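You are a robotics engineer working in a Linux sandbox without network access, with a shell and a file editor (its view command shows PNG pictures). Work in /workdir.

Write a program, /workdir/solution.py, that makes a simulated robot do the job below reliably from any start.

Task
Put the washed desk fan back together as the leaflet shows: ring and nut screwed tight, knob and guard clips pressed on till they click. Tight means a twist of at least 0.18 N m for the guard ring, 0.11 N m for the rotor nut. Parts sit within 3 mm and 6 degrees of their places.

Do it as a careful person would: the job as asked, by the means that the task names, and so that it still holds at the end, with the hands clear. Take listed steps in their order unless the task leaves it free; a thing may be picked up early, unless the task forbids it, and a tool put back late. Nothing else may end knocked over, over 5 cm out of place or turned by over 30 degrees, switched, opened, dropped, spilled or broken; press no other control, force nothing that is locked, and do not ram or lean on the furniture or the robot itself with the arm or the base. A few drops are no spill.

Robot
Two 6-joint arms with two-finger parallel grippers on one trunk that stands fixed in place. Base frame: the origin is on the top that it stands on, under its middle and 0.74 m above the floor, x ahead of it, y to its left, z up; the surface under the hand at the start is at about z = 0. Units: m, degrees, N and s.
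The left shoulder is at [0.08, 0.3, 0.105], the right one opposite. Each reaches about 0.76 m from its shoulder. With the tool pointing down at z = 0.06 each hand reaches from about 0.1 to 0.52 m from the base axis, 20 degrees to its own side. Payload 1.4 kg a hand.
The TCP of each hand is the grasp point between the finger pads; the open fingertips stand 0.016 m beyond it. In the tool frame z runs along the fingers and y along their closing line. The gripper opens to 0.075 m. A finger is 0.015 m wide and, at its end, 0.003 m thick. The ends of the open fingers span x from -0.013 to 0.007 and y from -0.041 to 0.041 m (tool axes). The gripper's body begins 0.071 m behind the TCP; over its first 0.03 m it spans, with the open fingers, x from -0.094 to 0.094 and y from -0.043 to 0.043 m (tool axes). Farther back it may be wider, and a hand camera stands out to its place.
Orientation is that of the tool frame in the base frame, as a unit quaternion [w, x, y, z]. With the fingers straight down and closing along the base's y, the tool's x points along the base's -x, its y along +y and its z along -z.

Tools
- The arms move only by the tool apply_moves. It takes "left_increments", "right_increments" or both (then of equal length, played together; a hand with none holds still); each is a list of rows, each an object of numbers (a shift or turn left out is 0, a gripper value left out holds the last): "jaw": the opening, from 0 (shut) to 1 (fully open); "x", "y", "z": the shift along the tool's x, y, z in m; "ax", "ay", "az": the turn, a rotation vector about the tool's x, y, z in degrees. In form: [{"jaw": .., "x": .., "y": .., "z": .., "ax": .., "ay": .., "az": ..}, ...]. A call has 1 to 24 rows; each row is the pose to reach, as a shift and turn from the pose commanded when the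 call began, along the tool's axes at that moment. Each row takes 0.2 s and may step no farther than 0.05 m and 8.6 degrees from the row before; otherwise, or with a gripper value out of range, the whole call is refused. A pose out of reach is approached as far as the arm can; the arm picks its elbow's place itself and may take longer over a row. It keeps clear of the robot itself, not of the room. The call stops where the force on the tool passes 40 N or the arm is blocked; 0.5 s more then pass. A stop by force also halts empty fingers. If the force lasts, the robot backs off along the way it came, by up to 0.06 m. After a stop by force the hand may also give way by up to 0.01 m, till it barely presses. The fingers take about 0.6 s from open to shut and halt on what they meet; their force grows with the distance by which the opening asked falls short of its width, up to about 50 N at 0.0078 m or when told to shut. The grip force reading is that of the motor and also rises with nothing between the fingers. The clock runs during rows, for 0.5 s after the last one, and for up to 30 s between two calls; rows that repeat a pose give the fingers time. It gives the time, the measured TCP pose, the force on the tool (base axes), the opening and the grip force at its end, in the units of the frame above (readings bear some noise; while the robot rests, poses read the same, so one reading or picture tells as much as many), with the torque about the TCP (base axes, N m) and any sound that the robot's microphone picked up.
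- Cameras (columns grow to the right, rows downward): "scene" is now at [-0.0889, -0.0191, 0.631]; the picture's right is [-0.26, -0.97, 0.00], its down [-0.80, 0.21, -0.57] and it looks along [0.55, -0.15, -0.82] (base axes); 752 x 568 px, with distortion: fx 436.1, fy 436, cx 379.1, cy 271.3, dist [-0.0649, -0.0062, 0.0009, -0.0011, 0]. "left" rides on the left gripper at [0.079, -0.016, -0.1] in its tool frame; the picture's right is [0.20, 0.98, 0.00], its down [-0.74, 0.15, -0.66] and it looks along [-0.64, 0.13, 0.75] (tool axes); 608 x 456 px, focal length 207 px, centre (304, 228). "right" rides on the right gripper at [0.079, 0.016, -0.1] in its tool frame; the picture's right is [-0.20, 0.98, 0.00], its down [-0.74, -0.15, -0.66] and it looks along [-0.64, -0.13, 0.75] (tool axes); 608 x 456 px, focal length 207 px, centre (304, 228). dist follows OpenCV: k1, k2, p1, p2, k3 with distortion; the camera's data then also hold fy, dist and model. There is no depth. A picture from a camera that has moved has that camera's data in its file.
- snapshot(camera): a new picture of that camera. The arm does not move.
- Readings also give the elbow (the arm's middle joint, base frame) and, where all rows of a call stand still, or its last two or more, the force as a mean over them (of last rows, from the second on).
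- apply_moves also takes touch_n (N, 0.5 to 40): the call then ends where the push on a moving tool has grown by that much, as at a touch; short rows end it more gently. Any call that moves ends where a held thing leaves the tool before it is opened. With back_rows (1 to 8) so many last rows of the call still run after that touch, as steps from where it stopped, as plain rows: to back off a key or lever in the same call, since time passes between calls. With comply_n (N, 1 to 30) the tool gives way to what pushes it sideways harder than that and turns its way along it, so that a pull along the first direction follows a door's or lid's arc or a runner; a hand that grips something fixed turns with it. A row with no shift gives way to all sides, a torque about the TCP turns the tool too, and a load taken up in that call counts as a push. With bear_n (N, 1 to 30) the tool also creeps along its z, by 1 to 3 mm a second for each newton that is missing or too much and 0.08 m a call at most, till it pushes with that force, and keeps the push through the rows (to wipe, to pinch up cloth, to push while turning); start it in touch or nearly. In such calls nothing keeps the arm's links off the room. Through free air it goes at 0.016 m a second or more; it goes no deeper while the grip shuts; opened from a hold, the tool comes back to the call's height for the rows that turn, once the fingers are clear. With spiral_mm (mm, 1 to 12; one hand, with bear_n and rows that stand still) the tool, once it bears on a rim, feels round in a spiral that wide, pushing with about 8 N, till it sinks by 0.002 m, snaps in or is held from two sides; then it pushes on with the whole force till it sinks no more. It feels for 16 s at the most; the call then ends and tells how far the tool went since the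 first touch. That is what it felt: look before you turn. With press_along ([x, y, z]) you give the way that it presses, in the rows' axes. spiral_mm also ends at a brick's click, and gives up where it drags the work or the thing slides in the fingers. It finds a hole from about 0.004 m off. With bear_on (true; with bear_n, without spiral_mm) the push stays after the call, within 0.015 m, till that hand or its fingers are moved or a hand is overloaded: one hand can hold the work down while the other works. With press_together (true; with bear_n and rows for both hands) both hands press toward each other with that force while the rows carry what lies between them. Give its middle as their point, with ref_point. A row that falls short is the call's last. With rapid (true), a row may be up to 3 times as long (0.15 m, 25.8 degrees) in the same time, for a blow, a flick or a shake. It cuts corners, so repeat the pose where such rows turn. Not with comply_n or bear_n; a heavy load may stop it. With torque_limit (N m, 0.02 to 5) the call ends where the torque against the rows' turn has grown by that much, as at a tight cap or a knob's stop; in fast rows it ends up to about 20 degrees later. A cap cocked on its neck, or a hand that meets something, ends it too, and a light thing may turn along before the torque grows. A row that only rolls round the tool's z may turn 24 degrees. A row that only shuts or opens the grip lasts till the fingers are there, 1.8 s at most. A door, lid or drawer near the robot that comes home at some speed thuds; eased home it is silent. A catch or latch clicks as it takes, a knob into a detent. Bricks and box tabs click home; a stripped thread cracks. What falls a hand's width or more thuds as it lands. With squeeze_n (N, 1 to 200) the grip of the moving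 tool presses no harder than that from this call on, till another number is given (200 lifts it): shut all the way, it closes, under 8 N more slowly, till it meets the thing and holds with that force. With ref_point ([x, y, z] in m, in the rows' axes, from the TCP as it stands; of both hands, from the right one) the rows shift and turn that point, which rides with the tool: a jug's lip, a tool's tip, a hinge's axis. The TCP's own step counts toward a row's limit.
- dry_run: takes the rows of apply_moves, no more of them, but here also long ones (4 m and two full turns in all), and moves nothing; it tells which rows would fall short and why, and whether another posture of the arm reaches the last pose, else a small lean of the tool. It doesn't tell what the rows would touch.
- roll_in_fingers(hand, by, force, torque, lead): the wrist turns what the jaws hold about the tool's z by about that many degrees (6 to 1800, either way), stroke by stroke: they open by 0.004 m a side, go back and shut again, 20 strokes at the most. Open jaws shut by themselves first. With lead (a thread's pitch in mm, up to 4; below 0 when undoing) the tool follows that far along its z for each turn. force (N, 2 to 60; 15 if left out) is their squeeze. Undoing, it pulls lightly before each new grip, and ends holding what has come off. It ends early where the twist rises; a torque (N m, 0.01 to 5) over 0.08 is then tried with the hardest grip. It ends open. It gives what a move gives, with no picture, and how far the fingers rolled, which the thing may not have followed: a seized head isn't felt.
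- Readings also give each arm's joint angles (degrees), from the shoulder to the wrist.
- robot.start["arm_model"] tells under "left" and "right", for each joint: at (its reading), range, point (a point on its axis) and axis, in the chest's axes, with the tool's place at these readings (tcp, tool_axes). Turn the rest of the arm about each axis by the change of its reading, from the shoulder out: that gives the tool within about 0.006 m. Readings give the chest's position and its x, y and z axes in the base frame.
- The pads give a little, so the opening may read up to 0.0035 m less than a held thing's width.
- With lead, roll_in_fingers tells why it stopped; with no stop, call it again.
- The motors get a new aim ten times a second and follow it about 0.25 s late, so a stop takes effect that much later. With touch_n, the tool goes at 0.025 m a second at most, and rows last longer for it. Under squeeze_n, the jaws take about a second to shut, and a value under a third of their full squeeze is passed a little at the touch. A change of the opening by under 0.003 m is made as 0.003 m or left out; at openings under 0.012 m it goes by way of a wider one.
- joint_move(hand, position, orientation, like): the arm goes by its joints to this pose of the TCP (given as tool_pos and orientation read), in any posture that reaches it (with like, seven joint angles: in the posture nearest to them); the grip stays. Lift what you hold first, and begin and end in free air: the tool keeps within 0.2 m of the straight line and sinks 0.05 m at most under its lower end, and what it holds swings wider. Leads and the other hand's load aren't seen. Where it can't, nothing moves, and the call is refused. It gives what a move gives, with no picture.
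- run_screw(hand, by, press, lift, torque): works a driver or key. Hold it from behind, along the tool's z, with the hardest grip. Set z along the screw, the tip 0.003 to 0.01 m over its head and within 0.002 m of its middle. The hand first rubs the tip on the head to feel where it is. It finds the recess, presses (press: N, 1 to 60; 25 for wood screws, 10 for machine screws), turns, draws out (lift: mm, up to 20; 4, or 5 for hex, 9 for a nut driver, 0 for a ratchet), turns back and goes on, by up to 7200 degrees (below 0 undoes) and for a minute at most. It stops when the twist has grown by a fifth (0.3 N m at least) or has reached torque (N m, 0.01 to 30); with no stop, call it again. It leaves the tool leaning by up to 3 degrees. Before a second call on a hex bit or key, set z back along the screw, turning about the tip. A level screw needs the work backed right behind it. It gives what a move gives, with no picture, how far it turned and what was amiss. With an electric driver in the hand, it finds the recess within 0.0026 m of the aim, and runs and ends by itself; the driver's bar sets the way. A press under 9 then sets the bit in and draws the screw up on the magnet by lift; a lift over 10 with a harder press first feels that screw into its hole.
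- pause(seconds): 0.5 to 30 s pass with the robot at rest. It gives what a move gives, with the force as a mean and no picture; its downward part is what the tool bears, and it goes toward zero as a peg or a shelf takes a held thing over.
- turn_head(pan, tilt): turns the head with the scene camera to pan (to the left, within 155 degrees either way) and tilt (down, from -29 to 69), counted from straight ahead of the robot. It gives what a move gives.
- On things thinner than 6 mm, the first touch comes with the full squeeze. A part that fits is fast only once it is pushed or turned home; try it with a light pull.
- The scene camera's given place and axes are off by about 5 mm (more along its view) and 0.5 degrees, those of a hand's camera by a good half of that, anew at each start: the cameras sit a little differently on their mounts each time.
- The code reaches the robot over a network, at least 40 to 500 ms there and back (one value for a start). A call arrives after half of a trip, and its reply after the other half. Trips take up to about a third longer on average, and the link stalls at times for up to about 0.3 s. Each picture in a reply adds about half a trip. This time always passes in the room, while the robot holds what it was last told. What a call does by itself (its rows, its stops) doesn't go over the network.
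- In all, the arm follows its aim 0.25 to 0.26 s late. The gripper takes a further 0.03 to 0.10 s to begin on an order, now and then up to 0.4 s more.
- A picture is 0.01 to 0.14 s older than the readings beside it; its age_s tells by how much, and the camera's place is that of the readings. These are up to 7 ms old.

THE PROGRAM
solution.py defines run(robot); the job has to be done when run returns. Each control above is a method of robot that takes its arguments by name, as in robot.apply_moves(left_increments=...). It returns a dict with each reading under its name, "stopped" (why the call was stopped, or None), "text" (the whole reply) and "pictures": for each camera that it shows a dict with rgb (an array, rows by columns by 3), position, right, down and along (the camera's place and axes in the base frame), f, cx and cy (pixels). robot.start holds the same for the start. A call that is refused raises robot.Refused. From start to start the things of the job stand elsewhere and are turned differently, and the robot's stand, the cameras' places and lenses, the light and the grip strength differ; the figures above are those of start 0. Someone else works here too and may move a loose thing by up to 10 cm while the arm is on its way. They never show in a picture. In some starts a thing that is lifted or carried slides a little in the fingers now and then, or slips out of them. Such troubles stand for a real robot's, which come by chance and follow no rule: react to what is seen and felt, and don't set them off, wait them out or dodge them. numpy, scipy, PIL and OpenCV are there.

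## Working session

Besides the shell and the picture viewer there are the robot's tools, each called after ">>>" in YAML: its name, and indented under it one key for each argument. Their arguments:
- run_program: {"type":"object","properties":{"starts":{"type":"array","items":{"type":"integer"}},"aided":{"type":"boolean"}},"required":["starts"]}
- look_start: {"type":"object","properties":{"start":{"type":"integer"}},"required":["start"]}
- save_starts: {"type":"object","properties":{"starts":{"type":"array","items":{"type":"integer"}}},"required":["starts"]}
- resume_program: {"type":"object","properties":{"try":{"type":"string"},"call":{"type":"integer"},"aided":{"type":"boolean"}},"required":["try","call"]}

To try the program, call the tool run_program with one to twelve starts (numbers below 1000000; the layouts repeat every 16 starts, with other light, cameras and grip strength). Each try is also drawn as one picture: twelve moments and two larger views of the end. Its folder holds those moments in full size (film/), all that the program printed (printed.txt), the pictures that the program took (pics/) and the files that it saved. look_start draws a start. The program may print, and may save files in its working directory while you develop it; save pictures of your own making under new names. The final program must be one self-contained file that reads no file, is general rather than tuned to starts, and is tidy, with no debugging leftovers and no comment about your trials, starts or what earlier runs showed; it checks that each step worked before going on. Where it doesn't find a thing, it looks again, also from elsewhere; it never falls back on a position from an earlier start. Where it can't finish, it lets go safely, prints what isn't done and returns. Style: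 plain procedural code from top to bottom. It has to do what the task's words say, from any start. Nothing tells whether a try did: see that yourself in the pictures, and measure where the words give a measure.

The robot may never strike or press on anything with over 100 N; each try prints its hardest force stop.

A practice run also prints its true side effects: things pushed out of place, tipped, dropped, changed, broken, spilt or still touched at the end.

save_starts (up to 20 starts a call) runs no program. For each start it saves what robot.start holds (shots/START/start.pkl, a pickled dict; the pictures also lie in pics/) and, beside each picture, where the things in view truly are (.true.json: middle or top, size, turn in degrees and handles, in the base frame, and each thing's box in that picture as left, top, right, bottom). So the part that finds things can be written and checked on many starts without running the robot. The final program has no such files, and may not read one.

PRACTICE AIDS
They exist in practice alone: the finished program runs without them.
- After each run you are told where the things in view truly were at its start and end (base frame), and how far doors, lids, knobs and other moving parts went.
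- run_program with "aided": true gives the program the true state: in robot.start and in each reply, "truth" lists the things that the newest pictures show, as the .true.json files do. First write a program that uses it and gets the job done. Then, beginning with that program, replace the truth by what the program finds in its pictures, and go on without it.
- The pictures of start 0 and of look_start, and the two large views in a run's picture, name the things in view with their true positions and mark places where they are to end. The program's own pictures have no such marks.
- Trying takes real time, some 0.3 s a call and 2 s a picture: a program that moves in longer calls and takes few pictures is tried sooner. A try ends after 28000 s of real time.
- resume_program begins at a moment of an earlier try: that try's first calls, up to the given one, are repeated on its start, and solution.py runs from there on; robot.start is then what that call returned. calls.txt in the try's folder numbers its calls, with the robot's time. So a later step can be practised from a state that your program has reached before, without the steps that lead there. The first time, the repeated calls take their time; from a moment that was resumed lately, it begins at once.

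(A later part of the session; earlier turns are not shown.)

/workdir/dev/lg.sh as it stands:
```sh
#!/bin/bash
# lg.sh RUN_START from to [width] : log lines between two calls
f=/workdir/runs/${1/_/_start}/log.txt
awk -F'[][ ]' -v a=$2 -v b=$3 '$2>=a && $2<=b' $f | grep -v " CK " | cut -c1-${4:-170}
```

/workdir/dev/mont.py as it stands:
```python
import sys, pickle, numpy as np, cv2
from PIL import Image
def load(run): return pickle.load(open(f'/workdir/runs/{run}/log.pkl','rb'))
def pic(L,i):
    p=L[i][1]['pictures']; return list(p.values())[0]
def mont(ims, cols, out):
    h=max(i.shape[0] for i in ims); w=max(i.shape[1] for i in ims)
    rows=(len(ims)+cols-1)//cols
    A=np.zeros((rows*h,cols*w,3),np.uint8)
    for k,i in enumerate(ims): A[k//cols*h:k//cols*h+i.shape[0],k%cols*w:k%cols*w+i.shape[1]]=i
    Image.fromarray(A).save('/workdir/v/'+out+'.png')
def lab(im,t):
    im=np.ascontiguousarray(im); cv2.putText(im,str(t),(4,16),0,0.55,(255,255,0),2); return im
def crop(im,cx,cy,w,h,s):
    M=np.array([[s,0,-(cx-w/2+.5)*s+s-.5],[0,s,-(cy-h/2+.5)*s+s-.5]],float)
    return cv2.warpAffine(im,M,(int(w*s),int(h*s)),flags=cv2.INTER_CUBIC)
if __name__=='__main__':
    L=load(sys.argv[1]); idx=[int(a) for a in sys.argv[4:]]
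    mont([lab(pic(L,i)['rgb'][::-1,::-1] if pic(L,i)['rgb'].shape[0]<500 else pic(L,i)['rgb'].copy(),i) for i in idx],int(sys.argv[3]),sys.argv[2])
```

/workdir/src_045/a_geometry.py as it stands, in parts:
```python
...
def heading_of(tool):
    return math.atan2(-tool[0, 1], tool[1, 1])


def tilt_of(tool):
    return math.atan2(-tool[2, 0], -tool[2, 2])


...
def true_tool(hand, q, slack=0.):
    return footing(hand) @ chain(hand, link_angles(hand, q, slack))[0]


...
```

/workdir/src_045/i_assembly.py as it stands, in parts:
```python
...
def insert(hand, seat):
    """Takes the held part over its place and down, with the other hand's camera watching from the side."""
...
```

```bash
cd /workdir && dev/lg.sh 045_156 530 640 175 | head -40; cat dev/t_load.py
```

```text
[530 1036]   twists 72:0.19 70:0.15 68:0.14 65:0.17 63:0.20 61:0.18 59:0.24 56:0.17 54:0.25 52:0.26 50:0.45 49:0.58 turned [2176]
[532 1038] fan (270.0 -31.6 0.1 | -0.0 0.1 172.7) f0.83 l0.95 d239
[532 1038] inspect True nut (-0.4 -0.2 156.6 | 0.6 -0.0 172.4) f0.98 l0.00 T(273 -29 157 | tilt 0 yaw 39) T(273 -30 0 | tilt 0 yaw 174) d240
[532 1038] ===== mount front guard
[538 1052] examine right front guard (444.2 -435.3 5.4 | -0.0 0.0 -0.1) f0.90 T(447 -432 5 | tilt 0 yaw -90) d241
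[538 1052] choose right front guard merit 0.92 tilt 24 aside -11 3 pinch [ 0.   -0.   43.42]
[547 1065] take right front guard f0.86 gap 42.3 grip err [ 0.41 -0.    0.48] d242
[549 1067]   load front guard f0.70 dgrip [-0.2  0.4 -0.  -0.1 -0.1  0. ] d243
[553 1084] watch left True dist 210
[553 1084] line_up (0.3 0.5 167.0 | -0.0 0.0 -87.7)
[555 1084]   load front guard f0.59 dgrip [-0.2  0.2  0.2 -0.2 -0.1 -0.2] rel (-0.4 0.7 176.7 | 1.1 -0.6 -88.0) w0.52 fan f0.62 l0.68 ERR -0.4 -0.2 -0.3 tilt 1 d251
[561 1090]   load front guard f0.61 dgrip [-0.1 -0.1 -0.  -0.  -0.   0. ] rel (1.6 0.6 173.0 | -0.8 0.3 -88.4) w0.55 fan f0.59 l0.72 ERR -0.0 0.3 -0.0 tilt 1 d259
[564 1093]   load front guard f0.61 dgrip [ 0.  0.  0.  0. -0. -0.] rel (0.6 1.5 172.8 | -0.5 0.5 -87.3) w0.54 fan f0.63 l0.78 ERR -0.8 0.1 -0.2 tilt 1 d267
[565 1096]   dip 13.8 True [-0.7, -1.8, -0.3]
[567 1096] fan (270.0 -31.2 0.0 | 0.1 0.1 172.8) f0.00 l0.78 d282
[567 1096] TROUBLE the fan is not where it was
[567 1096]   load front guard f0.68 dgrip [ 0.1  0.   0.1 -0.1  0.2 -0. ] d282
[592 1146] found body 0.42 (260 -18) clip 0.90 (308 -417) clip 0.90 (317 -465) clip 0.86 (230 294) clip 0.85 (233 330) back 0.56 {'left': np.float64(0.58), 'right': np.float64
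[614 1184] found body 0.48 (203 -33) clip 0.93 (308 -417) clip 0.93 (317 -465) clip 0.92 (233 294) clip 0.87 (233 330) back 0.56 {'left': np.float64(0.58), 'right': np.float64
[614 1184] Traceback (most recent call last):
# replays the see_load sequences of logged runs with the present code
import sys,re,os; sys.path.insert(0,'/workdir/dev')
import devlib
from devlib import *
import see, mont
def sequences(run):
    f=see.folder(run); ck=None; out=[]; cur=None
    for l in open(f+'/log.txt'):
        if not l.startswith('['): continue
        c=int(l[1:l.index(' ')])
        if ' CK ' in l: ck=c; cur=None
        m=re.search(r'\] take (left|right) (.*?) f',l)
        if m: cur=dict(run=run,ck=ck,hand=m[1],kind=m[2],call=c,loads=[],dips=[]); out.append(cur)
        m=re.search(r'load .*? f([\d.]+) dgrip \[(.*?)\](?: rel \((.*?) \|)?.* d(\d+)',l)
        if m and cur: cur['loads'].append((c,np.array(m[2].split(),float),m[3],int(m[4]),float(m[1])))
        if 'TROUBLE' in l: cur=None
    return [s for s in out if len(s['loads'])>1]
def set_arms(v):
    NOW['reply']={'clock':0}
    for h,(q,s,g) in v['arms'].items(): ARM[h].update(q=q,slack=s); NOW['reply'][h+'_finger_gap']=g
def replay(s,S,D,draw=None):
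    load_state(see.folder(s['run'])+'/ck_%d.pkl'%s['ck']); hand=s['hand']; fan=part('body'); NOW['stray']=None
    ims=[]; res=[]
    for n,(c,dg,rel,d,f) in enumerate(s['loads']):
        views=[see.with_rgb(s['run'],S[v['i']]) for v in D[d][0]]; set_arms(views[0])
        if n==0:
            k=d
            while k>0 and D[k-1][0][0]['i']==D[d][0][0]['i']: k-=1
            best=min(range(k,d+1),key=lambda j:abs(D[j][1][0]['fits']-f)); p=D[best][1][0]['pose']
            item=min((t for t in WORLD if t['kind']==s['kind']),key=lambda t:norm(t['pose'][:2,3]-p[:2,3]))
            g=inv(tool_now(hand))@p; item['grip']=nudged(g,-np.r_[dg[:3]*MM,dg[3:]*DEG]); g0=item['grip'].copy(); ARM[hand]['load']=item
            item['taken']=g0.copy()
        if n==1: fan['pose']=upright(D[d][1][-1]['pose'][:3,3]*[1,1,0],yaw_of(D[d][1][-1]['pose'])) if norm(D[d][1][-1]['pose'][:2,3]-fan['pose'][:2,3])>0.008 else upright(fan['pose'][:3,3]*[1,1,0],yaw_of(fan['pose']))
        it=iter(views); devlib.look=lambda name: next(it)
        try:
            if n==0: devlib.see_load(hand,views[0]); r=None
            else: r=devlib.measure(hand,[hand,'x'])
        except RuntimeError as e: res.append((c,None,None,0,0)); continue
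        res.append((c,r,gap(g0,item['grip']),item['fits'],item.get('last',0)))
        if draw is not None and n:
            vs=devlib.LAST[0]; ims+=[mont.lab(see.overlay(v,[item,fan],[],draw),'%d %.2f'%(c,item['fits'])) for v in vs]
    return res,ims
devlib.LAST=[None]; _fits=[]
devlib.hook('fit',after=lambda vs,views,things,*a,**k:_fits.append((vs,things)))
def _after(r,hand,*a,**k):
    item=ARM[hand]['load']; devlib.LAST[0]=next(vs for vs,t in _fits[::-1] if t[0]['pose'] is item['pose']); _fits.clear()
devlib.hook('note_grip',after=_after)
if __name__=='__main__':
    kinds=sys.argv[1].split(','); draw=int(os.environ.get('DRAW',0)) or None; allims=[]
    for run in sys.argv[2:]:
        run,*only=run.split(':'); S,D,R=see.load(run)
        for s in sequences(run):
            if s['kind'].split()[0] not in kinds or only and str(s['call']) not in only: continue
            t0=time.time(); res,ims=replay(s,S,D,draw); allims+=ims[-4:] if len(ims)>6 else ims[:2]+ims[-2:]
            ok=[r for r in res if r[2] is not None]; G=np.array([r[2][[0,2,4]]*[1e3,1e3,1/DEG] for r in ok]); last=res[-1][1]
            pos='lost' if last is None else '%5.1f %5.1f %5.1f'%(*(last[:2,3]*1e3-min([np.zeros(2),KNOB_PIN,*PINS],key=lambda p:norm(p-last[:2,3]*1e3))),last[2,3]*1e3)
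            print('%s %4d %-5s first %4.1f %4.1f %4.1f | 2nd %4.1f %4.1f %4.1f | last %4.1f %4.1f %4.1f | sd %.1f | f %.2f w %.2f | end %s | %.1fs'%(run,s['call'],s['kind'][:5],*G[0],*G[min(1,len(G)-1)],*G[-1],G[1:-1,:2].std(0).max() if len(G)>3 else 0,min(r[3] for r in res),min(r[4] for r in res[1:]),pos,(time.time()-t0)/len(res)),flush=True)
    if draw: mont.mont(allims,8,'a')
```

```bash
cd /workdir && python dev/see.py 045_156 4 380 w267 w268 w269 w270 566 567 w282 && cp v/a.png v/b.png && python dev/see.py 045_158 3 500 w49 w50 w52 w162 d165
```

```text
(no output)
```

View /workdir/v/b.png

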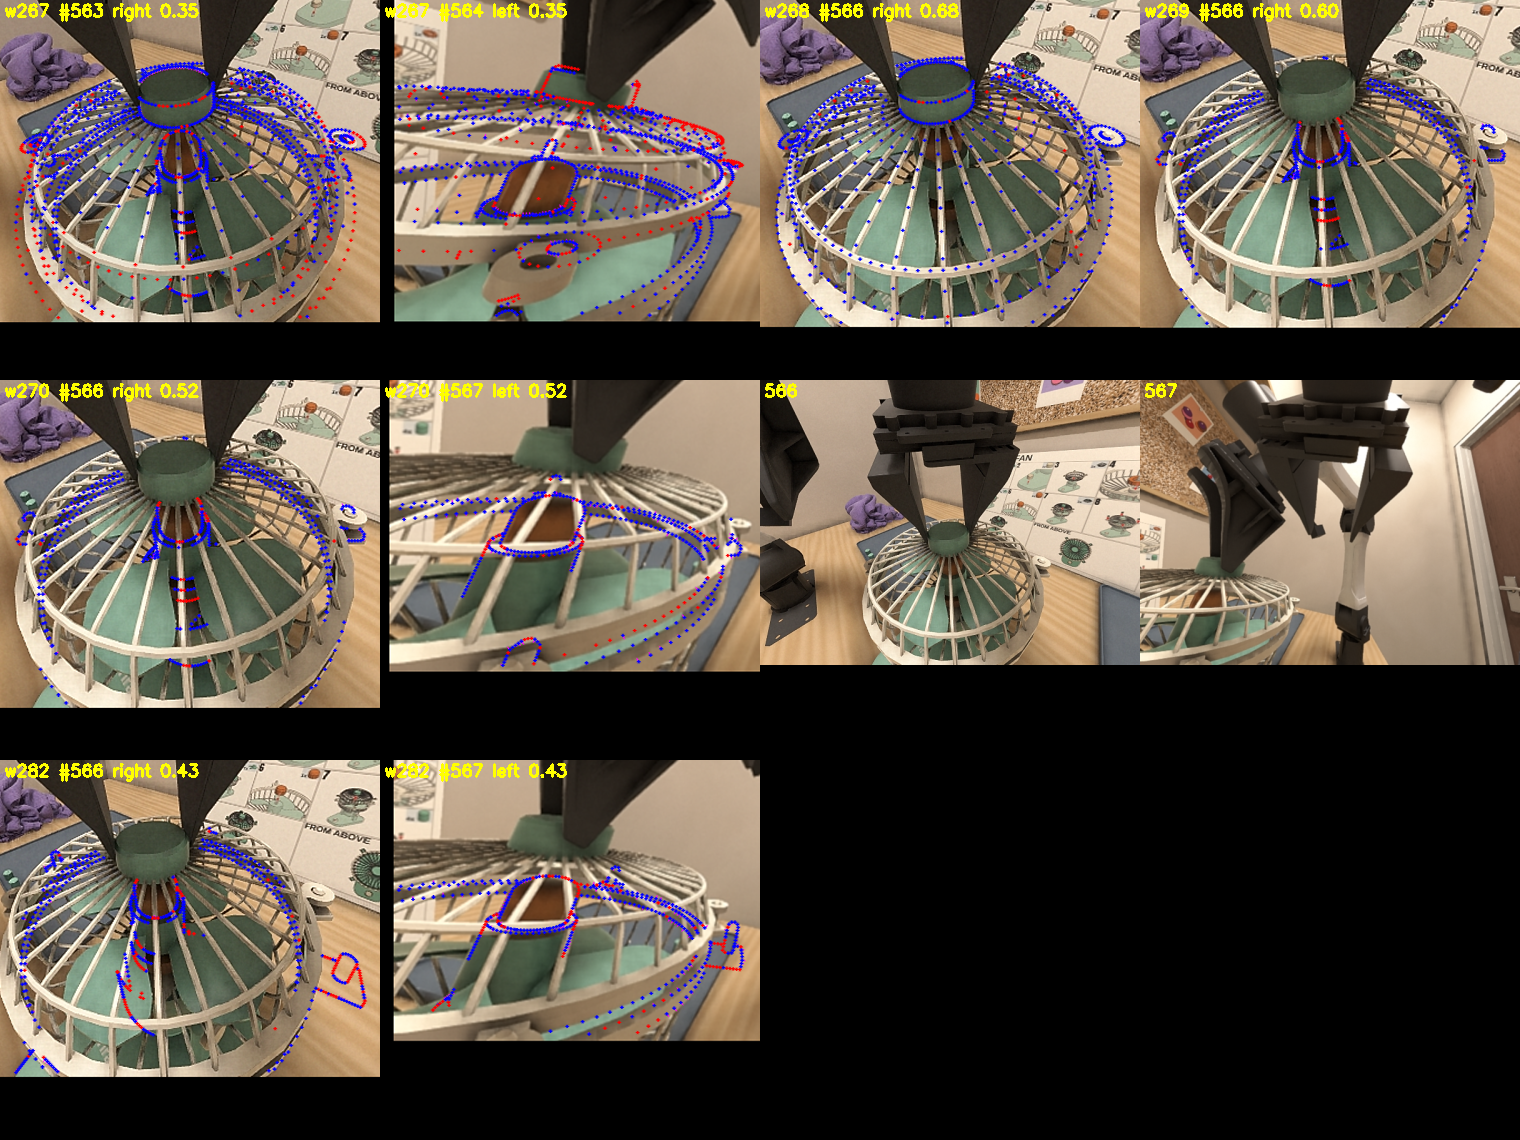

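View /workdir/v/a.png

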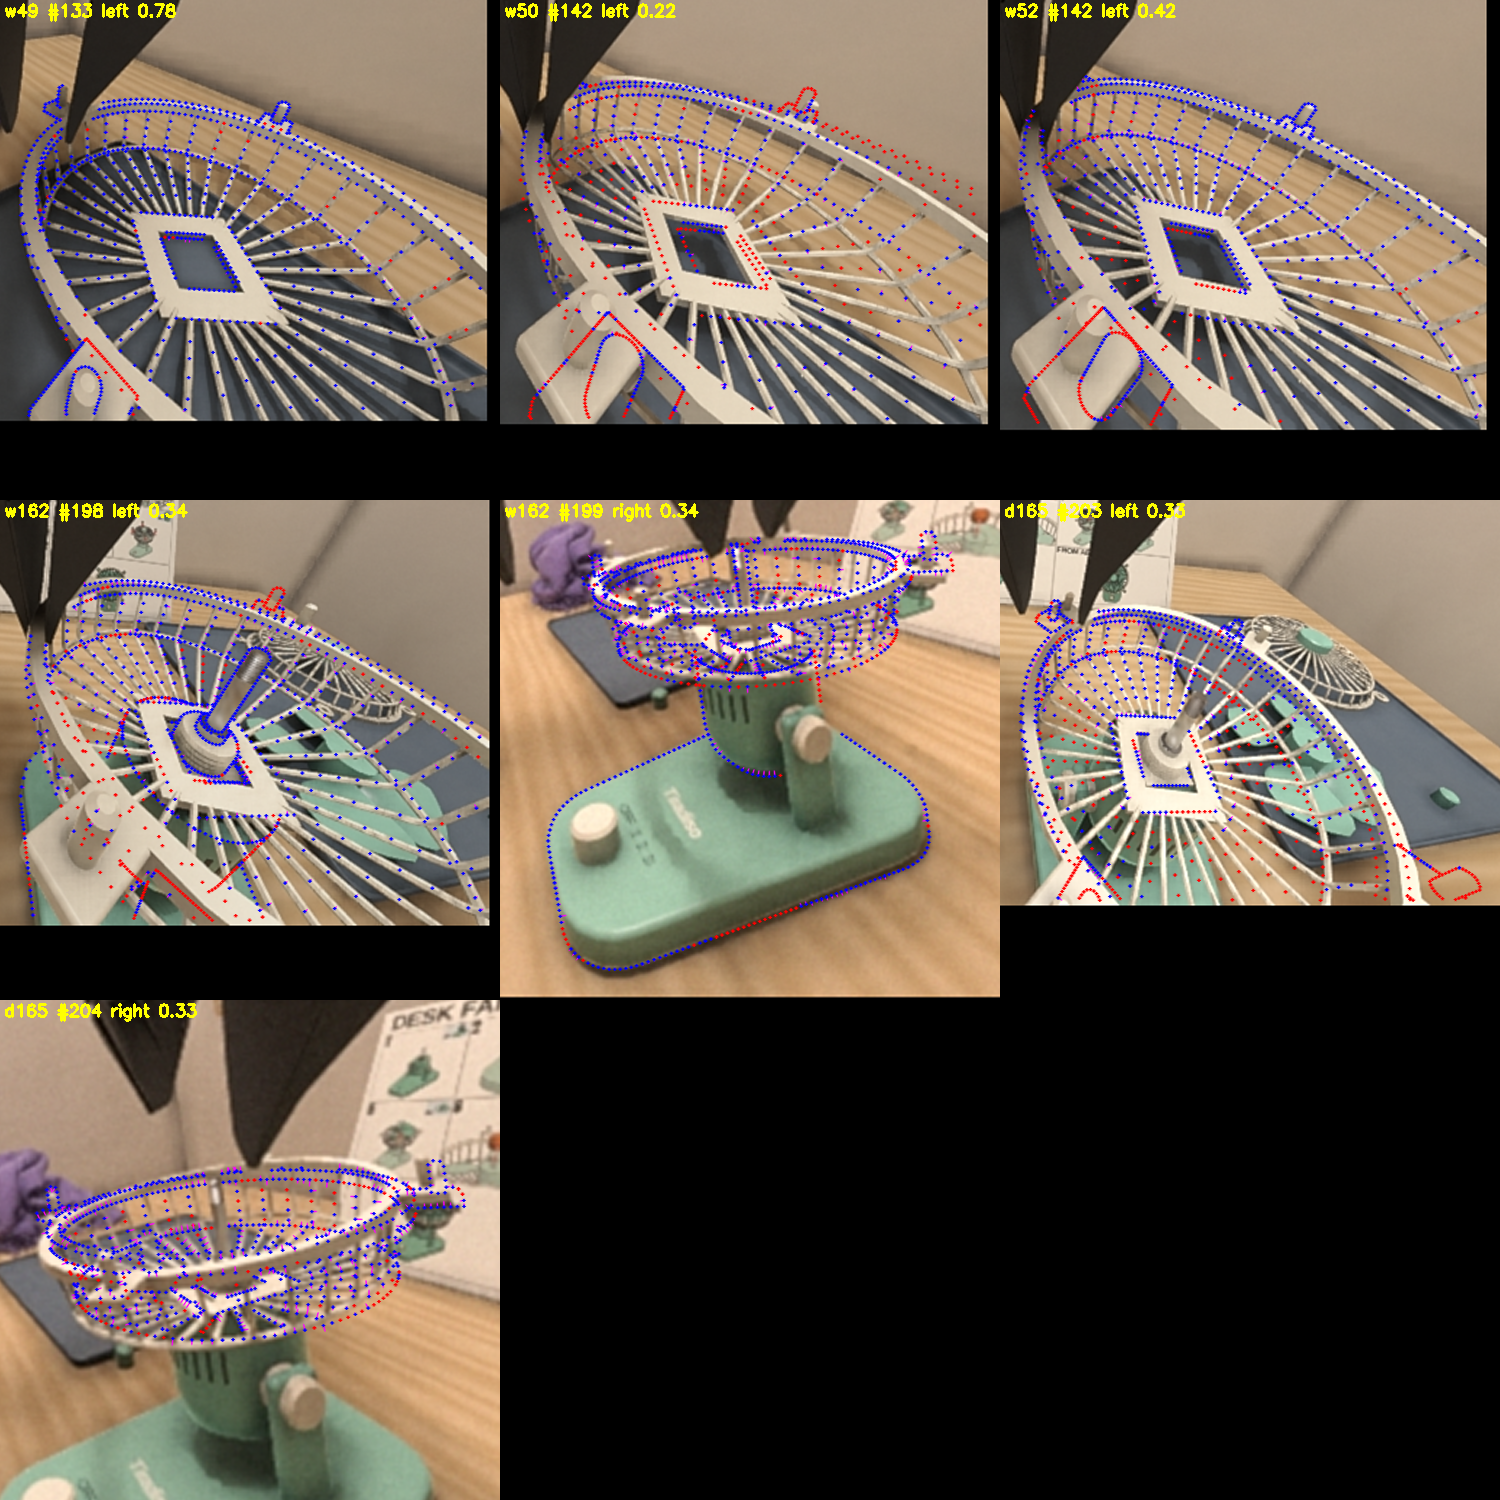

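```bash
cd /workdir && grep -h -A3 "take .* rear guard" runs/04[2-5]*/log.txt | grep "take\|load" | cut -c1-130 | awk '{print}' | grep -v " rel " ; ls runs | tr '\n' ' '; du -sh runs; df -h . | tail -1
```

```text
[139 274] take left rear guard f0.83 gap 4.8 grip err [-1.04  0.41  1.28] d23
[141 276]   load rear guard f0.73 dgrip [-0.9  3.5  8.8 -5.6  0.5 -1.3] d25
[163 366] take left rear guard f0.84 gap 4.4 grip err [-0.51 -0.05 -0.28] d41
[165 368]   load rear guard f0.71 dgrip [-2.2  4.8 10.  -6.2  0.2 -1.8] d43
[138 283] take left rear guard f0.79 gap 4.3 grip err [-0.46 -0.13  0.58] d22
[140 286]   load rear guard f0.70 dgrip [-2.6  2.3  6.5 -4.2  0.1 -1.8] d25
[144 272] take left rear guard f0.77 gap 4.2 grip err [6.31 0.69 3.37] d22
[146 274]   load rear guard f0.67 dgrip [ 2.8  6.   2.3 -3.2 -0.9  6.4] d25
[133 229] take left rear guard f0.79 gap 4.6 grip err [-1.72  0.21  1.24] d22
[135 231]   load rear guard f0.66 dgrip [-1.1  2.8  6.2 -4.3 -0.1 -0.6] d24
[138 271] take left rear guard f0.81 gap 4.6 grip err [-1.92  0.35  0.87] d23
[140 274]   load rear guard f0.71 dgrip [-0.4  4.8  8.1 -5.7 -0.1 -0.1] d25
[183 330] take left rear guard f0.77 gap 4.6 grip err [-0.61 -0.33 -0.49] d51
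[185 332]   load rear guard f0.69 dgrip [-0.9  4.   9.2 -6.   0.8 -1.2] d53
[136 260] take left rear guard f0.81 gap 4.3 grip err [-0.91  0.38  4.57] d37
[138 263]   load rear guard f0.61 dgrip [-3.1  4.   6.  -5.3 -0.2 -1. ] d39
[140 256] take left rear guard f0.78 gap 5.8 grip err [10.61  0.95  0.87] d49
[142 258]   load rear guard f0.38 dgrip [-6.1  2.6 13.2 -5.9 -3.5 -4.6] d52
[263 453] take left rear guard f0.75 gap 5.5 grip err [7.35 0.38 1.62] d173
[143 314] take left rear guard f0.80 gap 4.3 grip err [ 6.37  0.42 -0.02] d31
[145 317]   load rear guard f0.67 dgrip [ 4.   5.   2.  -2.5 -0.5  5.3] d33
[140 278] take left rear guard f0.83 gap 4.1 grip err [-2.19 -0.35  0.79] d39
[142 280]   load rear guard f0.71 dgrip [-1.   3.3  7.5 -4.6  0.1 -1.3] d41
[149 283] take left rear guard f0.78 gap 4.3 grip err [4.73 0.48 1.37] d51
[151 285]   load rear guard f0.57 dgrip [ 3.8  4.8  0.6 -1.5 -1.   5.7] d53
002_start3 003_start3 004_start3 005_start19 005_start3 005_start35 006_start3 007_start3 008_start3 009_start15 010_start15 010_start4 011_start3 012_start3 013_start3 014_start3 015_start3 016_start3 017_start3 018_start3 019_start3 020_start3 021_start3 022_start3 023_start3 024_start3 025_start3 026_start3 027_start3 028_start3 029_start3 030_start100 030_start101 030_start102 030_start103 030_start96 030_start97 030_start98 030_start99 031_start104 031_start105 031_start106 031_start107 031_start108 031_start109 031_start110 031_start111 032_start112 032_start113 032_start114 032_start115 032_start116 032_start122 032_start126 032_start127 033_start115 034_start116 035_start128 035_start131 036_start144 036_start145 036_start146 036_start147 036_start148 036_start149 037_start147 038_start147 039_start147 040_start147 041_start147 042_start150 042_start151 042_start152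 042_start153 042_start154 042_start155 043_start3 044_start3 045_start156 045_start157 045_start158 045_start159 045_start167 045_start170 5.4G	runs
/dev/vda        252G  7.3G   74G   9% /
```

```bash
cd /workdir && python - <<'E'
import pickle,numpy as np
s=pickle.load(open('shots/0/start.pkl','rb'))
m=s['arm_model']['right']
np.set_printoptions(precision=3,suppress=True)
for k in m: print(k, np.array(m[k]))
E
ls runs/045_start157/film; cat dev/mont.py | head -30
```

```text
at [-61.89  20.6    0.    81.66  77.35  90.22 -61.78]
range [[-148.  173.]
 [ -88.  118.]
 [   0.    0.]
 [   2.  175.]
 [ -88.   88.]
 [   2.  178.]
 [-118.  118.]]
point [[ 0.06  -0.3   -0.041]
 [ 0.069 -0.318  0.   ]
 [ 0.069 -0.318  0.   ]
 [ 0.113 -0.4    0.247]
 [ 0.232 -0.622  0.254]
 [ 0.251 -0.657  0.18 ]
 [ 0.232 -0.623  0.144]]
axis [[ 0.     0.     1.   ]
 [ 0.882  0.471  0.   ]
 [ 0.     0.     0.   ]
 [ 0.882  0.471  0.   ]
 [ 0.882  0.471  0.   ]
 [-0.471  0.882 -0.007]
 [-0.    -0.008 -1.   ]]
slides [False False False False False False False]
tcp [ 0.188 -0.624  0.013]
tool_axes [[-1.     0.002  0.   ]
 [ 0.002  1.    -0.008]
 [-0.    -0.008 -1.   ]]
00_0s.png
01_61s.png
02_115s.png
03_239s.png
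04_470s.png
05_650s.png
06_895s.png
07_1107s.png
08_1487s.png
09_1898s.png
10_1954s.png
11_2015s.png
import sys, pickle, numpy as np, cv2
from PIL import Image
def load(run): return pickle.load(open(f'/workdir/runs/{run}/log.pkl','rb'))
def pic(L,i):
    p=L[i][1]['pictures']; return list(p.values())[0]
def mont(ims, cols, out):
    h=max(i.shape[0] for i in ims); w=max(i.shape[1] for i in ims)
    rows=(len(ims)+cols-1)//cols
    A=np.zeros((rows*h,cols*w,3),np.uint8)
    for k,i in enumerate(ims): A[k//cols*h:k//cols*h+i.shape[0],k%cols*w:k%cols*w+i.shape[1]]=i
    Image.fromarray(A).save('/workdir/v/'+out+'.png')
def lab(im,t):
    im=np.ascontiguousarray(im); cv2.putText(im,str(t),(4,16),0,0.55,(255,255,0),2); return im
def crop(im,cx,cy,w,h,s):
    M=np.array([[s,0,-(cx-w/2+.5)*s+s-.5],[0,s,-(cy-h/2+.5)*s+s-.5]],float)
    return cv2.warpAffine(im,M,(int(w*s),int(h*s)),flags=cv2.INTER_CUBIC)
if __name__=='__main__':
    L=load(sys.argv[1]); idx=[int(a) for a in sys.argv[4:]]
    mont([lab(pic(L,i)['rgb'][::-1,::-1] if pic(L,i)['rgb'].shape[0]<500 else pic(L,i)['rgb'].copy(),i) for i in idx],int(sys.argv[3]),sys.argv[2])
```

```bash
cd /workdir && cat > /tmp/q.py <<'E'
import sys; sys.path.insert(0,'/workdir/dev')
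from devlib import *
import see
run=sys.argv[1]; S,D,R=see.load(run); h=sys.argv[2]
for c,n,r in R:
    if int(sys.argv[3])<=c<=int(sys.argv[4]) and h+'_joint angles' in r:
        q=np.radians(r[h+'_joint angles'])[JOINTS]; t=true_tool(h,q)
        print(c,n[:6],np.degrees(q).round(1),'gap %.1f'%(r[h+'_finger_gap']*1e3),'p',(t[:3,3]*1e3).round(1),'hd %.1f tl %.1f'%(heading_of(t)/DEG,tilt_of(t)/DEG),r[h+'_ft_force'],r[h+'_wrist_torque'])
E
python /tmp/q.py 045_158 left 132 142;  python /tmp/q.py 045_158 left 255 264
```

```text
132 apply_ [-38.8  35.2  67.8  53.3  93.8   3.6] gap 24.4 p [431.5 606.3  84.7] hd 42.2 tl 23.3 [4.4, 3.2, 0.3] [-0.03, 0.0, -0.05]
134 apply_ [-39.   34.9  73.7  47.   93.5   3.5] gap 24.4 p [431.8 607.4  61.6] hd 42.2 tl 24.0 [-1.0, -1.5, -0.8] [0.0, 0.0, -0.02]
135 apply_ [-39.   34.9  74.8  45.8  93.8   3.5] gap 24.4 p [431.3 608.1  56.9] hd 42.4 tl 24.1 [3.0, 1.8, 0.6] [-0.01, 0.04, -0.02]
136 apply_ [-39.   34.9  74.8  45.9  93.7   3.2] gap 24.4 p [431.  607.7  56.8] hd 42.0 tl 24.0 [0.0, -0.2, 0.4] [0.04, -0.01, 0.04]
137 apply_ [-39.   34.9  74.9  45.8  93.6   2.9] gap 24.4 p [431.  607.7  56.3] hd 41.7 tl 24.0 [-3.0, -2.4, -0.8] [0.06, -0.03, 0.03]
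138 apply_ [-39.   34.8  75.   45.2  93.5   2.9] gap 24.4 p [432.8 608.8  57.2] hd 41.7 tl 24.6 [2.4, 1.3, 0.0] [0.02, 0.05, 0.02]
139 apply_ [-39.   34.8  75.4  45.5  93.5   3.2] gap 24.4 p [430.5 606.6  54.7] hd 42.0 tl 23.9 [1.1, 1.1, 0.2] [0.01, -0.03, -0.01]
140 apply_ [-39.1  34.5  75.2  43.7  92.7   4.5] gap 5.8 p [438.7 610.2  60.2] hd 42.9 tl 26.1 [1.0, 0.0, 0.0] [-0.14, -0.14, 0.09]
141 apply_ [-38.9  34.4  67.3  52.6  92.9   4.6] gap 5.5 p [437.1 607.7  94.6] hd 42.9 tl 25.3 [0.7, 0.7, -1.8] [-0.02, 0.01, 0.0]
255 apply_ [ 19.2 -21.9 107.7  65.   91.1  -1.4] gap 23.5 p [285.7 223.1 197.2] hd -21.4 tl 29.2 [0.7, 1.5, -0.1] [0.0, 0.02, -0.04]
257 apply_ [ 19.5 -23.4 116.4  58.2  91.7  -1. ] gap 23.5 p [285.9 223.4 163.3] hd -21.1 tl 28.7 [1.7, -0.1, 1.9] [0.03, 0.05, 0.01]
258 apply_ [ 19.3 -23.1 116.4  58.7  91.7  -0.7] gap 23.5 p [284.5 224.6 161.5] hd -20.6 tl 27.9 [-0.5, 0.2, 1.0] [0.02, -0.01, -0.01]
259 apply_ [ 19.3 -22.6 116.4  58.7  91.7  -0.7] gap 23.5 p [285.  224.4 159.6] hd -20.6 tl 27.4 [-1.8, 0.0, -0.4] [0.05, 0.03, -0.01]
260 apply_ [ 19.3 -22.6 116.4  58.7  91.7  -0.7] gap 23.5 p [285.  224.4 159.6] hd -20.6 tl 27.4 [0.3, -1.4, -0.9] [0.01, -0.03, 0.03]
261 apply_ [ 19.3 -22.6 116.4  58.7  91.7  -0.7] gap 23.5 p [285.  224.4 159.6] hd -20.6 tl 27.4 [0.7, -1.7, -1.0] [0.01, -0.05, -0.01]
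262 apply_ [ 19.4 -23.2 116.4  58.5  91.7  -0.7] gap 23.5 p [285.  223.9 162.2] hd -20.7 tl 28.2 [-0.9, 0.9, 0.1] [0.01, -0.01, -0.01]
263 apply_ [ 19.3 -23.2 116.2  57.5  91.1  -0.4] gap 5.5 p [288.9 220.9 164.6] hd -20.6 tl 29.4 [-0.7, -1.2, 1.3] [-0.17, 0.12, 0.04]
264 apply_ [ 19.2 -18.2  95.   73.8  91.2  -0.5] gap 5.5 p [286.9 222.  239.9] hd -20.6 tl 29.4 [-1.6, 0.5, -3.3] [-0.01, -0.04, 0.0]
```

```bash
cd /workdir && python - <<'E'
import sys; sys.path.insert(0,'dev')
import mont,numpy as np
from PIL import Image
ims=[np.array(Image.open(f'runs/045_start157/film/{n}').convert('RGB')) for n in ('04_470s.png','07_1107s.png','08_1487s.png','09_1898s.png')]
print(ims[0].shape)
mont.mont(ims,2,'a')
E
```

```text
(400, 640, 3)
```

View /workdir/v/a.png

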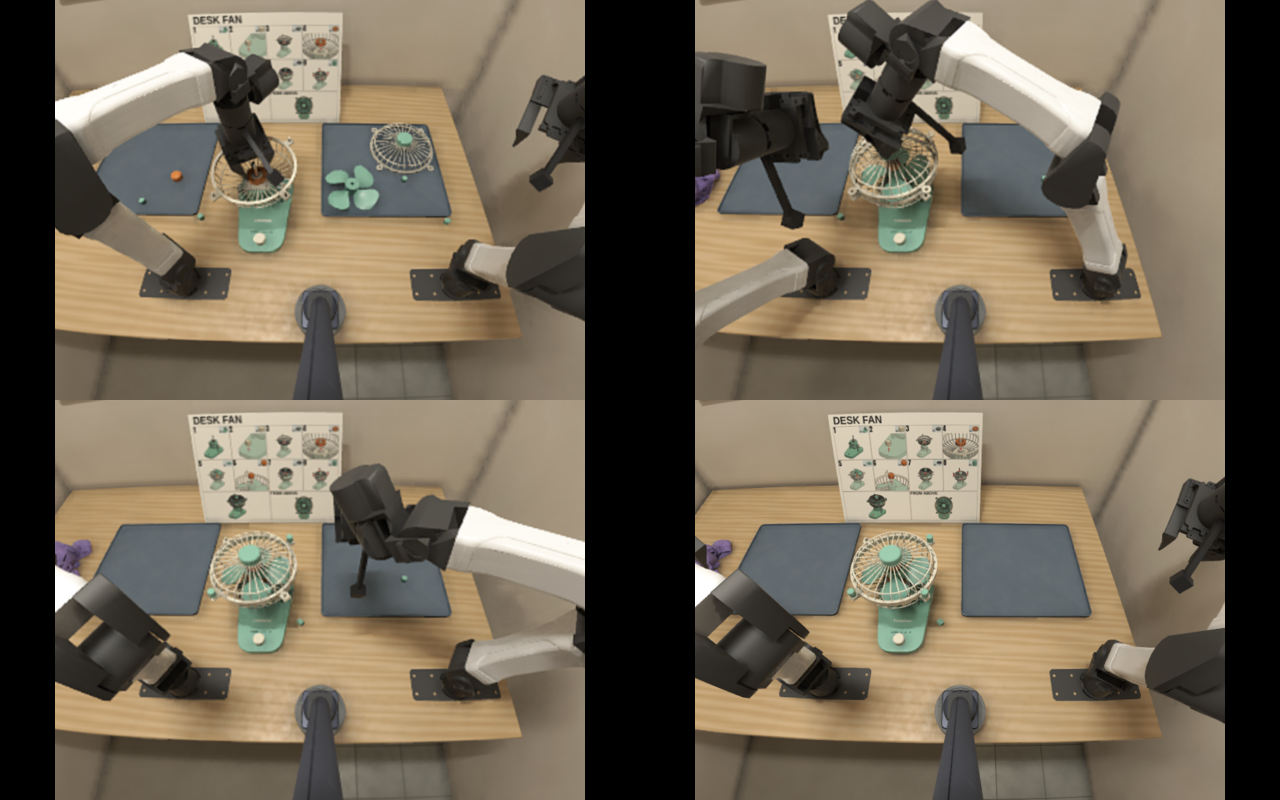

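```bash
cd /workdir && grep -n "=====" runs/045_start159/log.txt | tail -4; awk '/===== mount clip/{n++} n==3' runs/045_start159/log.txt | head -48 | cut -c1-170; grep -h "spot\|inspect" runs/045_start170/log.txt | cut -c1-170
```

```text
180:[613 1436] ===== mount clip
200:[657 1529] ===== mount clip
221:[697 1617] ===== mount clip
354:[1196 2768] ===== empty_hands
[697 1617] ===== mount clip
[697 1617] CK ('clip',) cpu 101
[704 1637]   rim at 23
[704 1637] examine left clip (238.1 128.6 6.8 | -0.9 -1.9 -3.3) f0.83 T(240 128 5 | tilt 0 yaw 4) d359
[704 1637] choose left clip merit 0.39 tilt 44 aside -81 -62 pinch [ 0.   -0.   12.48]
[711 1655] take left clip f0.94 gap 13.3 grip err [-0.36  0.   -0.32] d360
[713 1658]   load clip f0.85 dgrip [-0.1 -0.   0.2  0.  -0.9 -0. ] d361
[715 1669] watch right True dist 214
[715 1669] line_up (71.8 71.9 167.0 | -0.0 0.0 9.9)
[717 1669]   load clip f0.86 dgrip [-0.  -0.2  0.1  0.1 -0.3 -0.1] rel (72.7 73.0 182.6 | -0.1 0.1 10.2) w0.95 fan f0.57 l0.63 ERR 0.5 0.5 0.1 tilt 2 d365
[723 1678]   load clip f0.65 dgrip [ 1.   0.1 -2.2  0.  -1.7 -0. ] rel (71.0 74.7 174.2 | -1.9 0.3 9.7) w0.50 fan f0.57 l0.64 ERR 1.9 3.2 1.7 tilt 1 d373
[729 1686]   load clip f0.68 dgrip [-1.9 -0.1  2.9  0.  -1.  -0. ] rel (68.2 69.5 172.1 | -3.4 1.0 8.6) w0.50 fan f0.57 l0.65 ERR 0.4 0.2 0.6 tilt 1 d381
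[735 1695]   load clip f0.69 dgrip [ 2.5  0.3 -0.5  0.8 10.5  0.6] rel (73.3 75.2 169.3 | 7.8 -3.9 7.9) w0.48 fan f0.57 l0.69 ERR 1.5 0.6 -0.3 tilt 1 d390
[741 1703]   load clip f0.63 dgrip [-0.5  0.2  0.4  0.   0.5 -0. ] rel (71.2 72.1 173.5 | 0.9 -0.3 7.1) w0.44 fan f0.59 l0.67 ERR 1.1 0.3 -1.0 tilt 7 d398
[742 1708]   dip 10.8 True [-3.6, 0.3, 0.2]
[744 1708]   load clip f0.65 dgrip [ 2.5 -0.1 -5.  -0.   1.9 -0. ] rel (75.4 75.9 167.0 | 3.3 0.1 7.0) w0.55 fan f0.60 l0.68 ERR 2.4 5.0 0.5 tilt 7 d406
[745 1712] line_up (72.3 73.1 167.0 | -0.0 0.0 9.9)
[747 1712]   load clip f0.67 dgrip [ 0.4 -0.1  0.5  0.1 -1.  -0.1] rel (74.3 76.2 174.5 | 1.7 -0.5 7.4) w0.50 fan f0.59 l0.67 ERR 2.2 5.4 0.0 tilt 7 d414
[753 1721]   load clip f0.65 dgrip [ 2.2  0.1 -2.5  0.   0.1 -0. ] rel (72.6 76.9 173.5 | 1.1 0.9 7.5) w0.46 fan f0.61 l0.69 ERR 3.9 8.1 0.0 tilt 9 d422
[759 1730]   load clip f0.53 dgrip [-0.9 -0.  -0.9  0.  -0.2 -0. ] rel (70.5 73.2 174.3 | -1.1 1.1 8.2) w0.50 fan f0.59 l0.68 ERR 4.1 8.4 0.8 tilt 10 d432
[760 1735]   dip 12.0 True [-2.1, 0.8, -0.7]
[762 1735]   load clip f0.59 dgrip [-1.5  0.1  2.   0.  -0.3  0. ] rel (72.8 69.1 164.0 | -0.9 2.4 8.3) w0.52 fan f0.57 l0.68 ERR 3.6 6.5 0.5 tilt 10 d442
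[763 1739]   press 3 6 True [1.0, -0.2, 2.8] z 176.7
[764 1741]   press 6 9 True [2.9, 1.2, 9.0] z 175.5
[765 1742]   press 9 12 True [1.5, 1.2, 10.3] z 175.0
[766 1744]   press 12 15 True [1.6, 2.7, 13.4] z 174.7
[767 1745]   press 15 18 True [2.5, 2.1, 17.8] z 174.2
[768 1747]   press 18 21 True [0.9, 3.2, 18.8] z 173.8
[769 1748]   press 21 24 True [3.3, 2.2, 21.4] z 171.8
[770 1750]   press 24 27 True [2.3, 2.8, 23.1] z 168.0
[771 1752]   press 27 30 True [3.0, 3.6, 28.5] z 167.5
[772 1753]   press 30 33 True [0.8, 4.3, 30.3] z 167.0
[773 1755]   press 33 36 True [1.8, 4.4, 33.4] z 166.6
[774 1757]   press 0 0 True [-2.6, 1.7, 1.7] z 176.4
[774 1757] TROUBLE the clip does not click
[799 1813] fan (252.0 -33.8 0.3 | 0.1 0.0 4.0) f0.67 l0.71 d444
[799 1813] found body 0.55 (252 -34) clip 0.75 (320 -534) back 0.55 {'left': np.float64(0.6), 'right': np.float64(0.67)}
[821 1860] found body 0.55 (252 -34) clip 0.85 (320 -534) back 0.55 {'left': np.float64(0.6), 'right': np.float64(0.67)}
[828 1880] fan (252.2 -34.7 0.9 | -0.1 -0.1 4.2) f0.65 l0.73 d446
[828 1880] stray True clip (73.0 61.7 158.4 | -2.4 3.1 5.2) f0.82 l0.00 d448
[829 1887] choose left clip none
[829 1887] choose right clip merit 0.14 tilt 24 aside -3 1 pinch [-0.    0.   12.11]
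[836 1903] take right clip f0.75 gap 13.3 grip err [0.57 0.   1.35] d449
[840 1917] watch left True dist 227
[840 1917] line_up (71.2 70.8 167.0 | 0.0 -0.0 9.9)
[842 1917]   load clip f0.63 dgrip [-1.1  0.2 -0.6 -0.   1.8  0. ] rel (72.8 71.0 178.8 | -1.0 1.7 10.3) w0.14 fan f0.58 l0.57 ERR 1.0 -0.4 -5.7 tilt 5 d469
[846 1924]   load clip f0.70 dgrip [ 0.4  0.2 -0.5 -0.   1.   0. ] rel (70.2 67.0 167.1 | 1.0 1.3 8.4) w0.20 fan f0.47 l0.55 ERR 1.3 -3.9 -10.4 tilt 2 d489
[852 1934]   load clip f0.72 dgrip [-2.4 -0.2  3.9  0.1  0.6 -0. ] rel (71.8 68.9 168.0 | 2.0 0.5 9.4) w0.38 fan f0.45 l0.60 ERR 1.6 -6.0 -12.5 tilt 1 d497
[62 126] spot (330.0 -130.0 0.0 | -0.0 0.0 -172.6)
[210 369] inspect True rear guard (0.1 -0.0 105.4 | 0.4 -0.2 -178.1) f0.64 l0.70 T(347 -120 105 | tilt 0 yaw -166) T(347 -119 0 | tilt 0 yaw -167) d140
[250 448] inspect True ring (0.1 -0.2 114.9 | -0.1 -0.3 112.0) f0.83 l0.00 T(347 -120 115 | tilt 0 yaw 64) T(346 -119 0 | tilt 0 yaw -167) d187
[317 614] inspect True ring (0.0 -0.1 108.9 | 0.1 -0.1 111.9) f0.85 l0.00 T(346 -120 109 | tilt 0 yaw 62) T(346 -120 0 | tilt 0 yaw -168) d192
[352 679] inspect True rotor (0.4 -0.1 125.6 | -0.5 -1.1 -88.1) f0.68 l0.00 T(347 -120 125 | tilt 1 yaw 12) T(346 -120 0 | tilt 0 yaw -168) d222
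[412 778] inspect True nut (0.1 -0.2 163.9 | -0.2 0.2 161.8) f0.93 l0.00 T(346 -120 164 | tilt 0 yaw -7) T(346 -120 0 | tilt 0 yaw -168) d267
[535 1125] inspect True nut (-0.3 -0.2 156.3 | 0.1 -0.3 161.9) f0.98 l0.00 T(347 -120 157 | tilt 0 yaw -10) T(346 -120 0 | tilt 0 yaw -168) d272
[571 1194] inspect True front guard (0.0 0.2 153.2 | 0.6 -0.2 -88.3) f0.52 l0.63 T(347 -119 153 | tilt 0 yaw 13) T(346 -120 0 | tilt 0 yaw -168) d303
```

```bash
cd /workdir && python dev/see.py 045_159 6 260 d365 d369 r369 d402 r402 w369 d469 r469 w469; dev/lg.sh 045_170 56 130 150 | head -24
```

```text
[56 109] found body 0.75 (455 -153) front guard 0.59 (443 -537) rear guard 0.64 (443 264) rotor 0.87 (299 -378) ring 0.72 (494 -18) nut 0.81 (257 267)
[56 109] ===== place_body body
[62 126] examine right body (452.5 -151.4 0.1 | 0.0 0.1 -172.6) f0.86 T(457 -147 0 | tilt 0 yaw -172) d3
[62 126] spot (330.0 -130.0 0.0 | -0.0 0.0 -172.6)
[62 126] choose right body merit 0.96 tilt 16 aside 7 -5 pinch [ -0.    -0.   117.42]
[71 143] take right body f0.92 gap 24.8 grip err [-0.29 -0.    0.04] d4
[83 170] examine right body (342.3 -122.7 -0.2 | -0.0 0.1 -167.7) f0.87 T(347 -119 0 | tilt 0 yaw -167) d5
[83 170] ===== mount knob
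[89 183]   rim at 35
[89 183] examine right knob (212.9 -4.5 1.1 | 0.3 -0.2 -7.7) f0.93 T(217 -2 0 | tilt 0 yaw 21) d15
[89 183] choose right knob merit 0.99 tilt 16 aside -0 11 pinch [ 0.    0.   10.92]
[97 197] take right knob f0.92 gap 24.4 grip err [ 0.34 -0.    0.45] d16
[99 200]   load knob f0.86 dgrip [-0.1  0.2 -0.2 -0.   0.6  0. ] d17
[101 210] watch left True dist 277
[101 210] line_up (113.0 0.4 32.0 | -0.0 0.0 150.0)
[103 210]   load knob f0.88 dgrip [ 1.1  0.3 -1.6 -0.1  0.7  0. ] rel (115.2 0.3 50.1 | 0.1 -0.5 150.0) w0.68 fan f0.75 l0.78 ERR 1.6 2.2 1.1 tilt 0 d
[108 216]   load knob f0.92 dgrip [-0.   0.1 -0.  -0.  -0.   0. ] rel (111.8 -0.5 37.7 | -0.2 0.2 150.1) w0.80 fan f0.72 l0.73 ERR 1.4 1.8 1.7 tilt 1 
[109 220]   dip 11.2 True [-3.4, -1.9, 4.8]
[111 220]   load knob f0.85 dgrip [-0.6 -0.1  0.9  0.  -0.1 -0. ] rel (111.4 -0.5 33.1 | -0.2 -0.7 150.1) w0.76 fan f0.74 l0.72 ERR 0.9 1.8 1.1 tilt 1
[112 223]   press 3 8 True [-0.4, 1.9, 7.7] z 53.2
[114 223]   load knob f0.88 dgrip [-0.3 -0.1  0.4 -0.  -0.3 -0. ] rel (111.0 -0.6 32.8 | -0.5 -0.6 150.2) w0.81 fan f0.72 l0.67 ERR 0.4 1.7 0.8 tilt 1
[115 226] line_up (114.0 1.3 32.0 | -0.0 0.0 150.0)
[117 226]   load knob f0.94 dgrip [-0.1 -0.   0.2 -0.1  0.1  0. ] rel (109.2 -1.4 36.7 | -1.3 0.7 149.8) w1.00 fan f0.74 l0.74 ERR 1.0 1.5 0.7 tilt 1 
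[121 230]   load knob f0.96 dgrip [-0.   0.   0.1  0.   0.2  0. ] rel (112.0 0.8 36.7 | -1.3 0.9 150.2) w0.96 fan f0.73 l0.68 ERR 0.2 1.5 0.7 tilt 1 d
```

View /workdir/v/a.png

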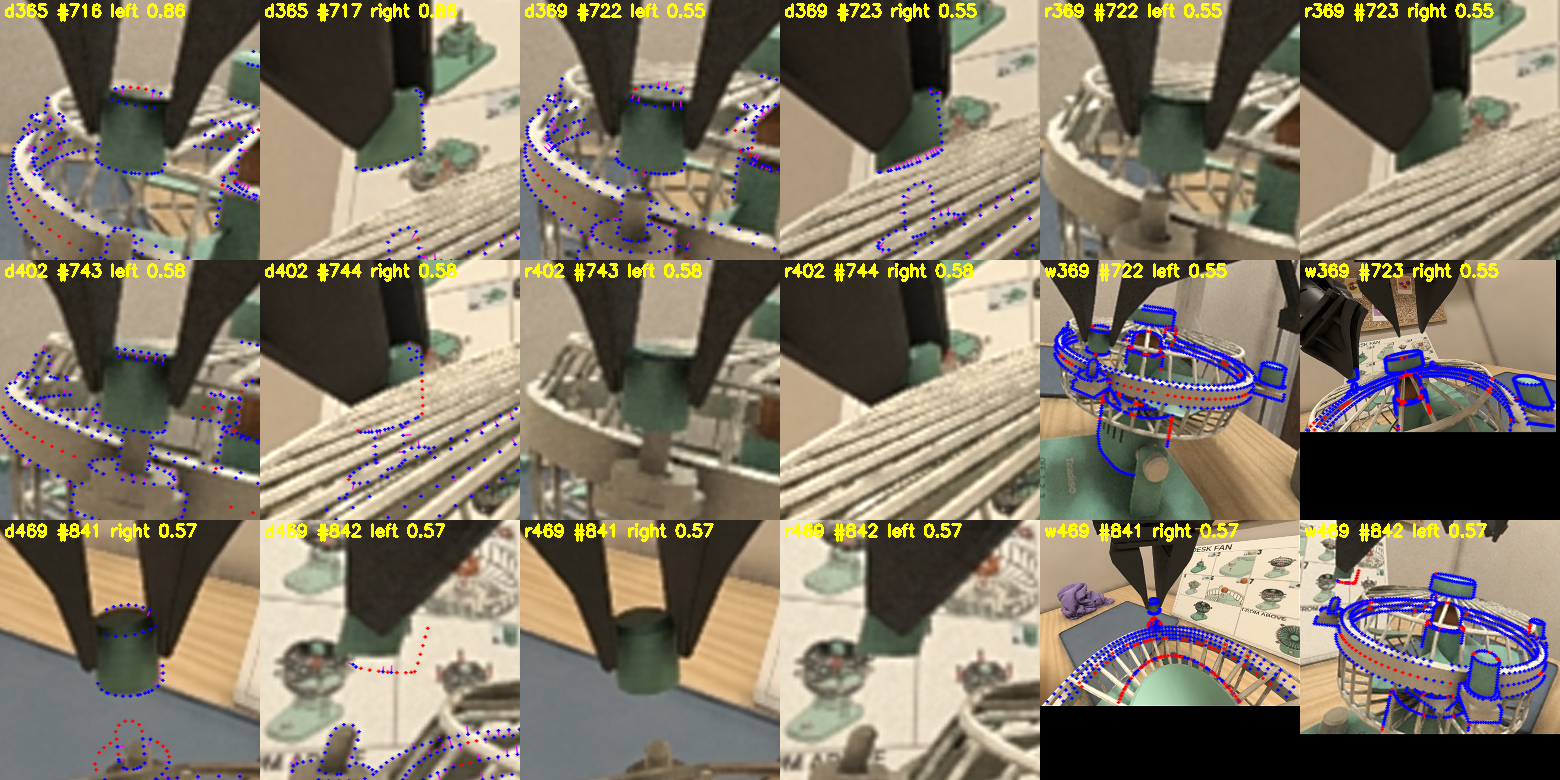

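```bash
cd /workdir && for f in runs/0[34]*/log.txt; do grep -B2 "left the tool" $f | grep -v "^--" | cut -c1-95 | sed "s|^|${f:5:12} |" | awk '{print}' ; done | head -40; echo; grep -c . /dev/null; grep -h "TROUBLE" runs/036*/log.txt runs/04[2-5]*/log.txt | sed 's/.*TROUBLE//' | sort | uniq -c | sort -rn
```

```text
035_start131 [953 1858]   load clip f1.00 dgrip [ 0.3 -0.1  1.2  0.   0.  -0. ] d298
035_start131 [953 1858] put_down left (314.5 333.5 16.8 | 8.3 -65.3 24.1)
035_start131 [954 1858]   >> apply_moves stopped in row 24 (left hand): the held thing left the tool; the co
042_start151 [388 852] take right rotor f0.69 gap 32.2 grip err [-0.49 -0.    0.11] d100
042_start151 [390 855]   load rotor f0.40 dgrip [-4.1  0.4 -1.5 -0.3  0.8  0.5] d103
042_start151 [391 855]   >> apply_moves stopped in row 9 (right hand): the held thing left the tool; the com
045_start156 [64 114] choose right body merit 0.93 tilt 20 aside 11 -11 pinch [  0.     0.   117.69]
045_start156 [70 125] take right body f0.92 gap 24.8 grip err [-0.79 -0.   -0.11] d4
045_start156 [71 125]   >> apply_moves stopped in row 5 (right hand): the held thing left the tool; the comm
045_start158 [407 724] choose right rotor merit 0.82 tilt 32 aside -17 11 pinch [-0.   -0.   29.77]
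045_start158 [415 737] take right rotor f0.72 gap 33.6 grip err [-0.   -0.   -0.07] d279
045_start158 [416 737]   >> apply_moves stopped in row 7 (right hand): the held thing left the tool; the com

0
     25  no way to put the clip down
     12  the fan is not where it was
     10  no way down to the clip
      7  cannot look at the clip
      6  the clip does not click
      5  the rotor is not where it was seen
      5  cannot turn the clip over
      4  no nut is found
      3  no way down to the nut
      3  cannot look at the rotor
      2  the rear guard does not sit right
      2  the nut does not sit right
      2  the knob has been moved
      2  missed the rotor
      1  the ring is not down on its seat
      1  the ring has been moved
      1  the nut has been moved
      1  the nut does not go on
      1  the clip is not where it was seen
      1  the clip has been moved
      1  the body met something
      1  no way over the place of the rotor
      1  no way over the place of the rear guard
      1  cannot make out the rotor in the fingers
      1  cannot make out the clip in the fingers
      1  cannot lift the rotor
```

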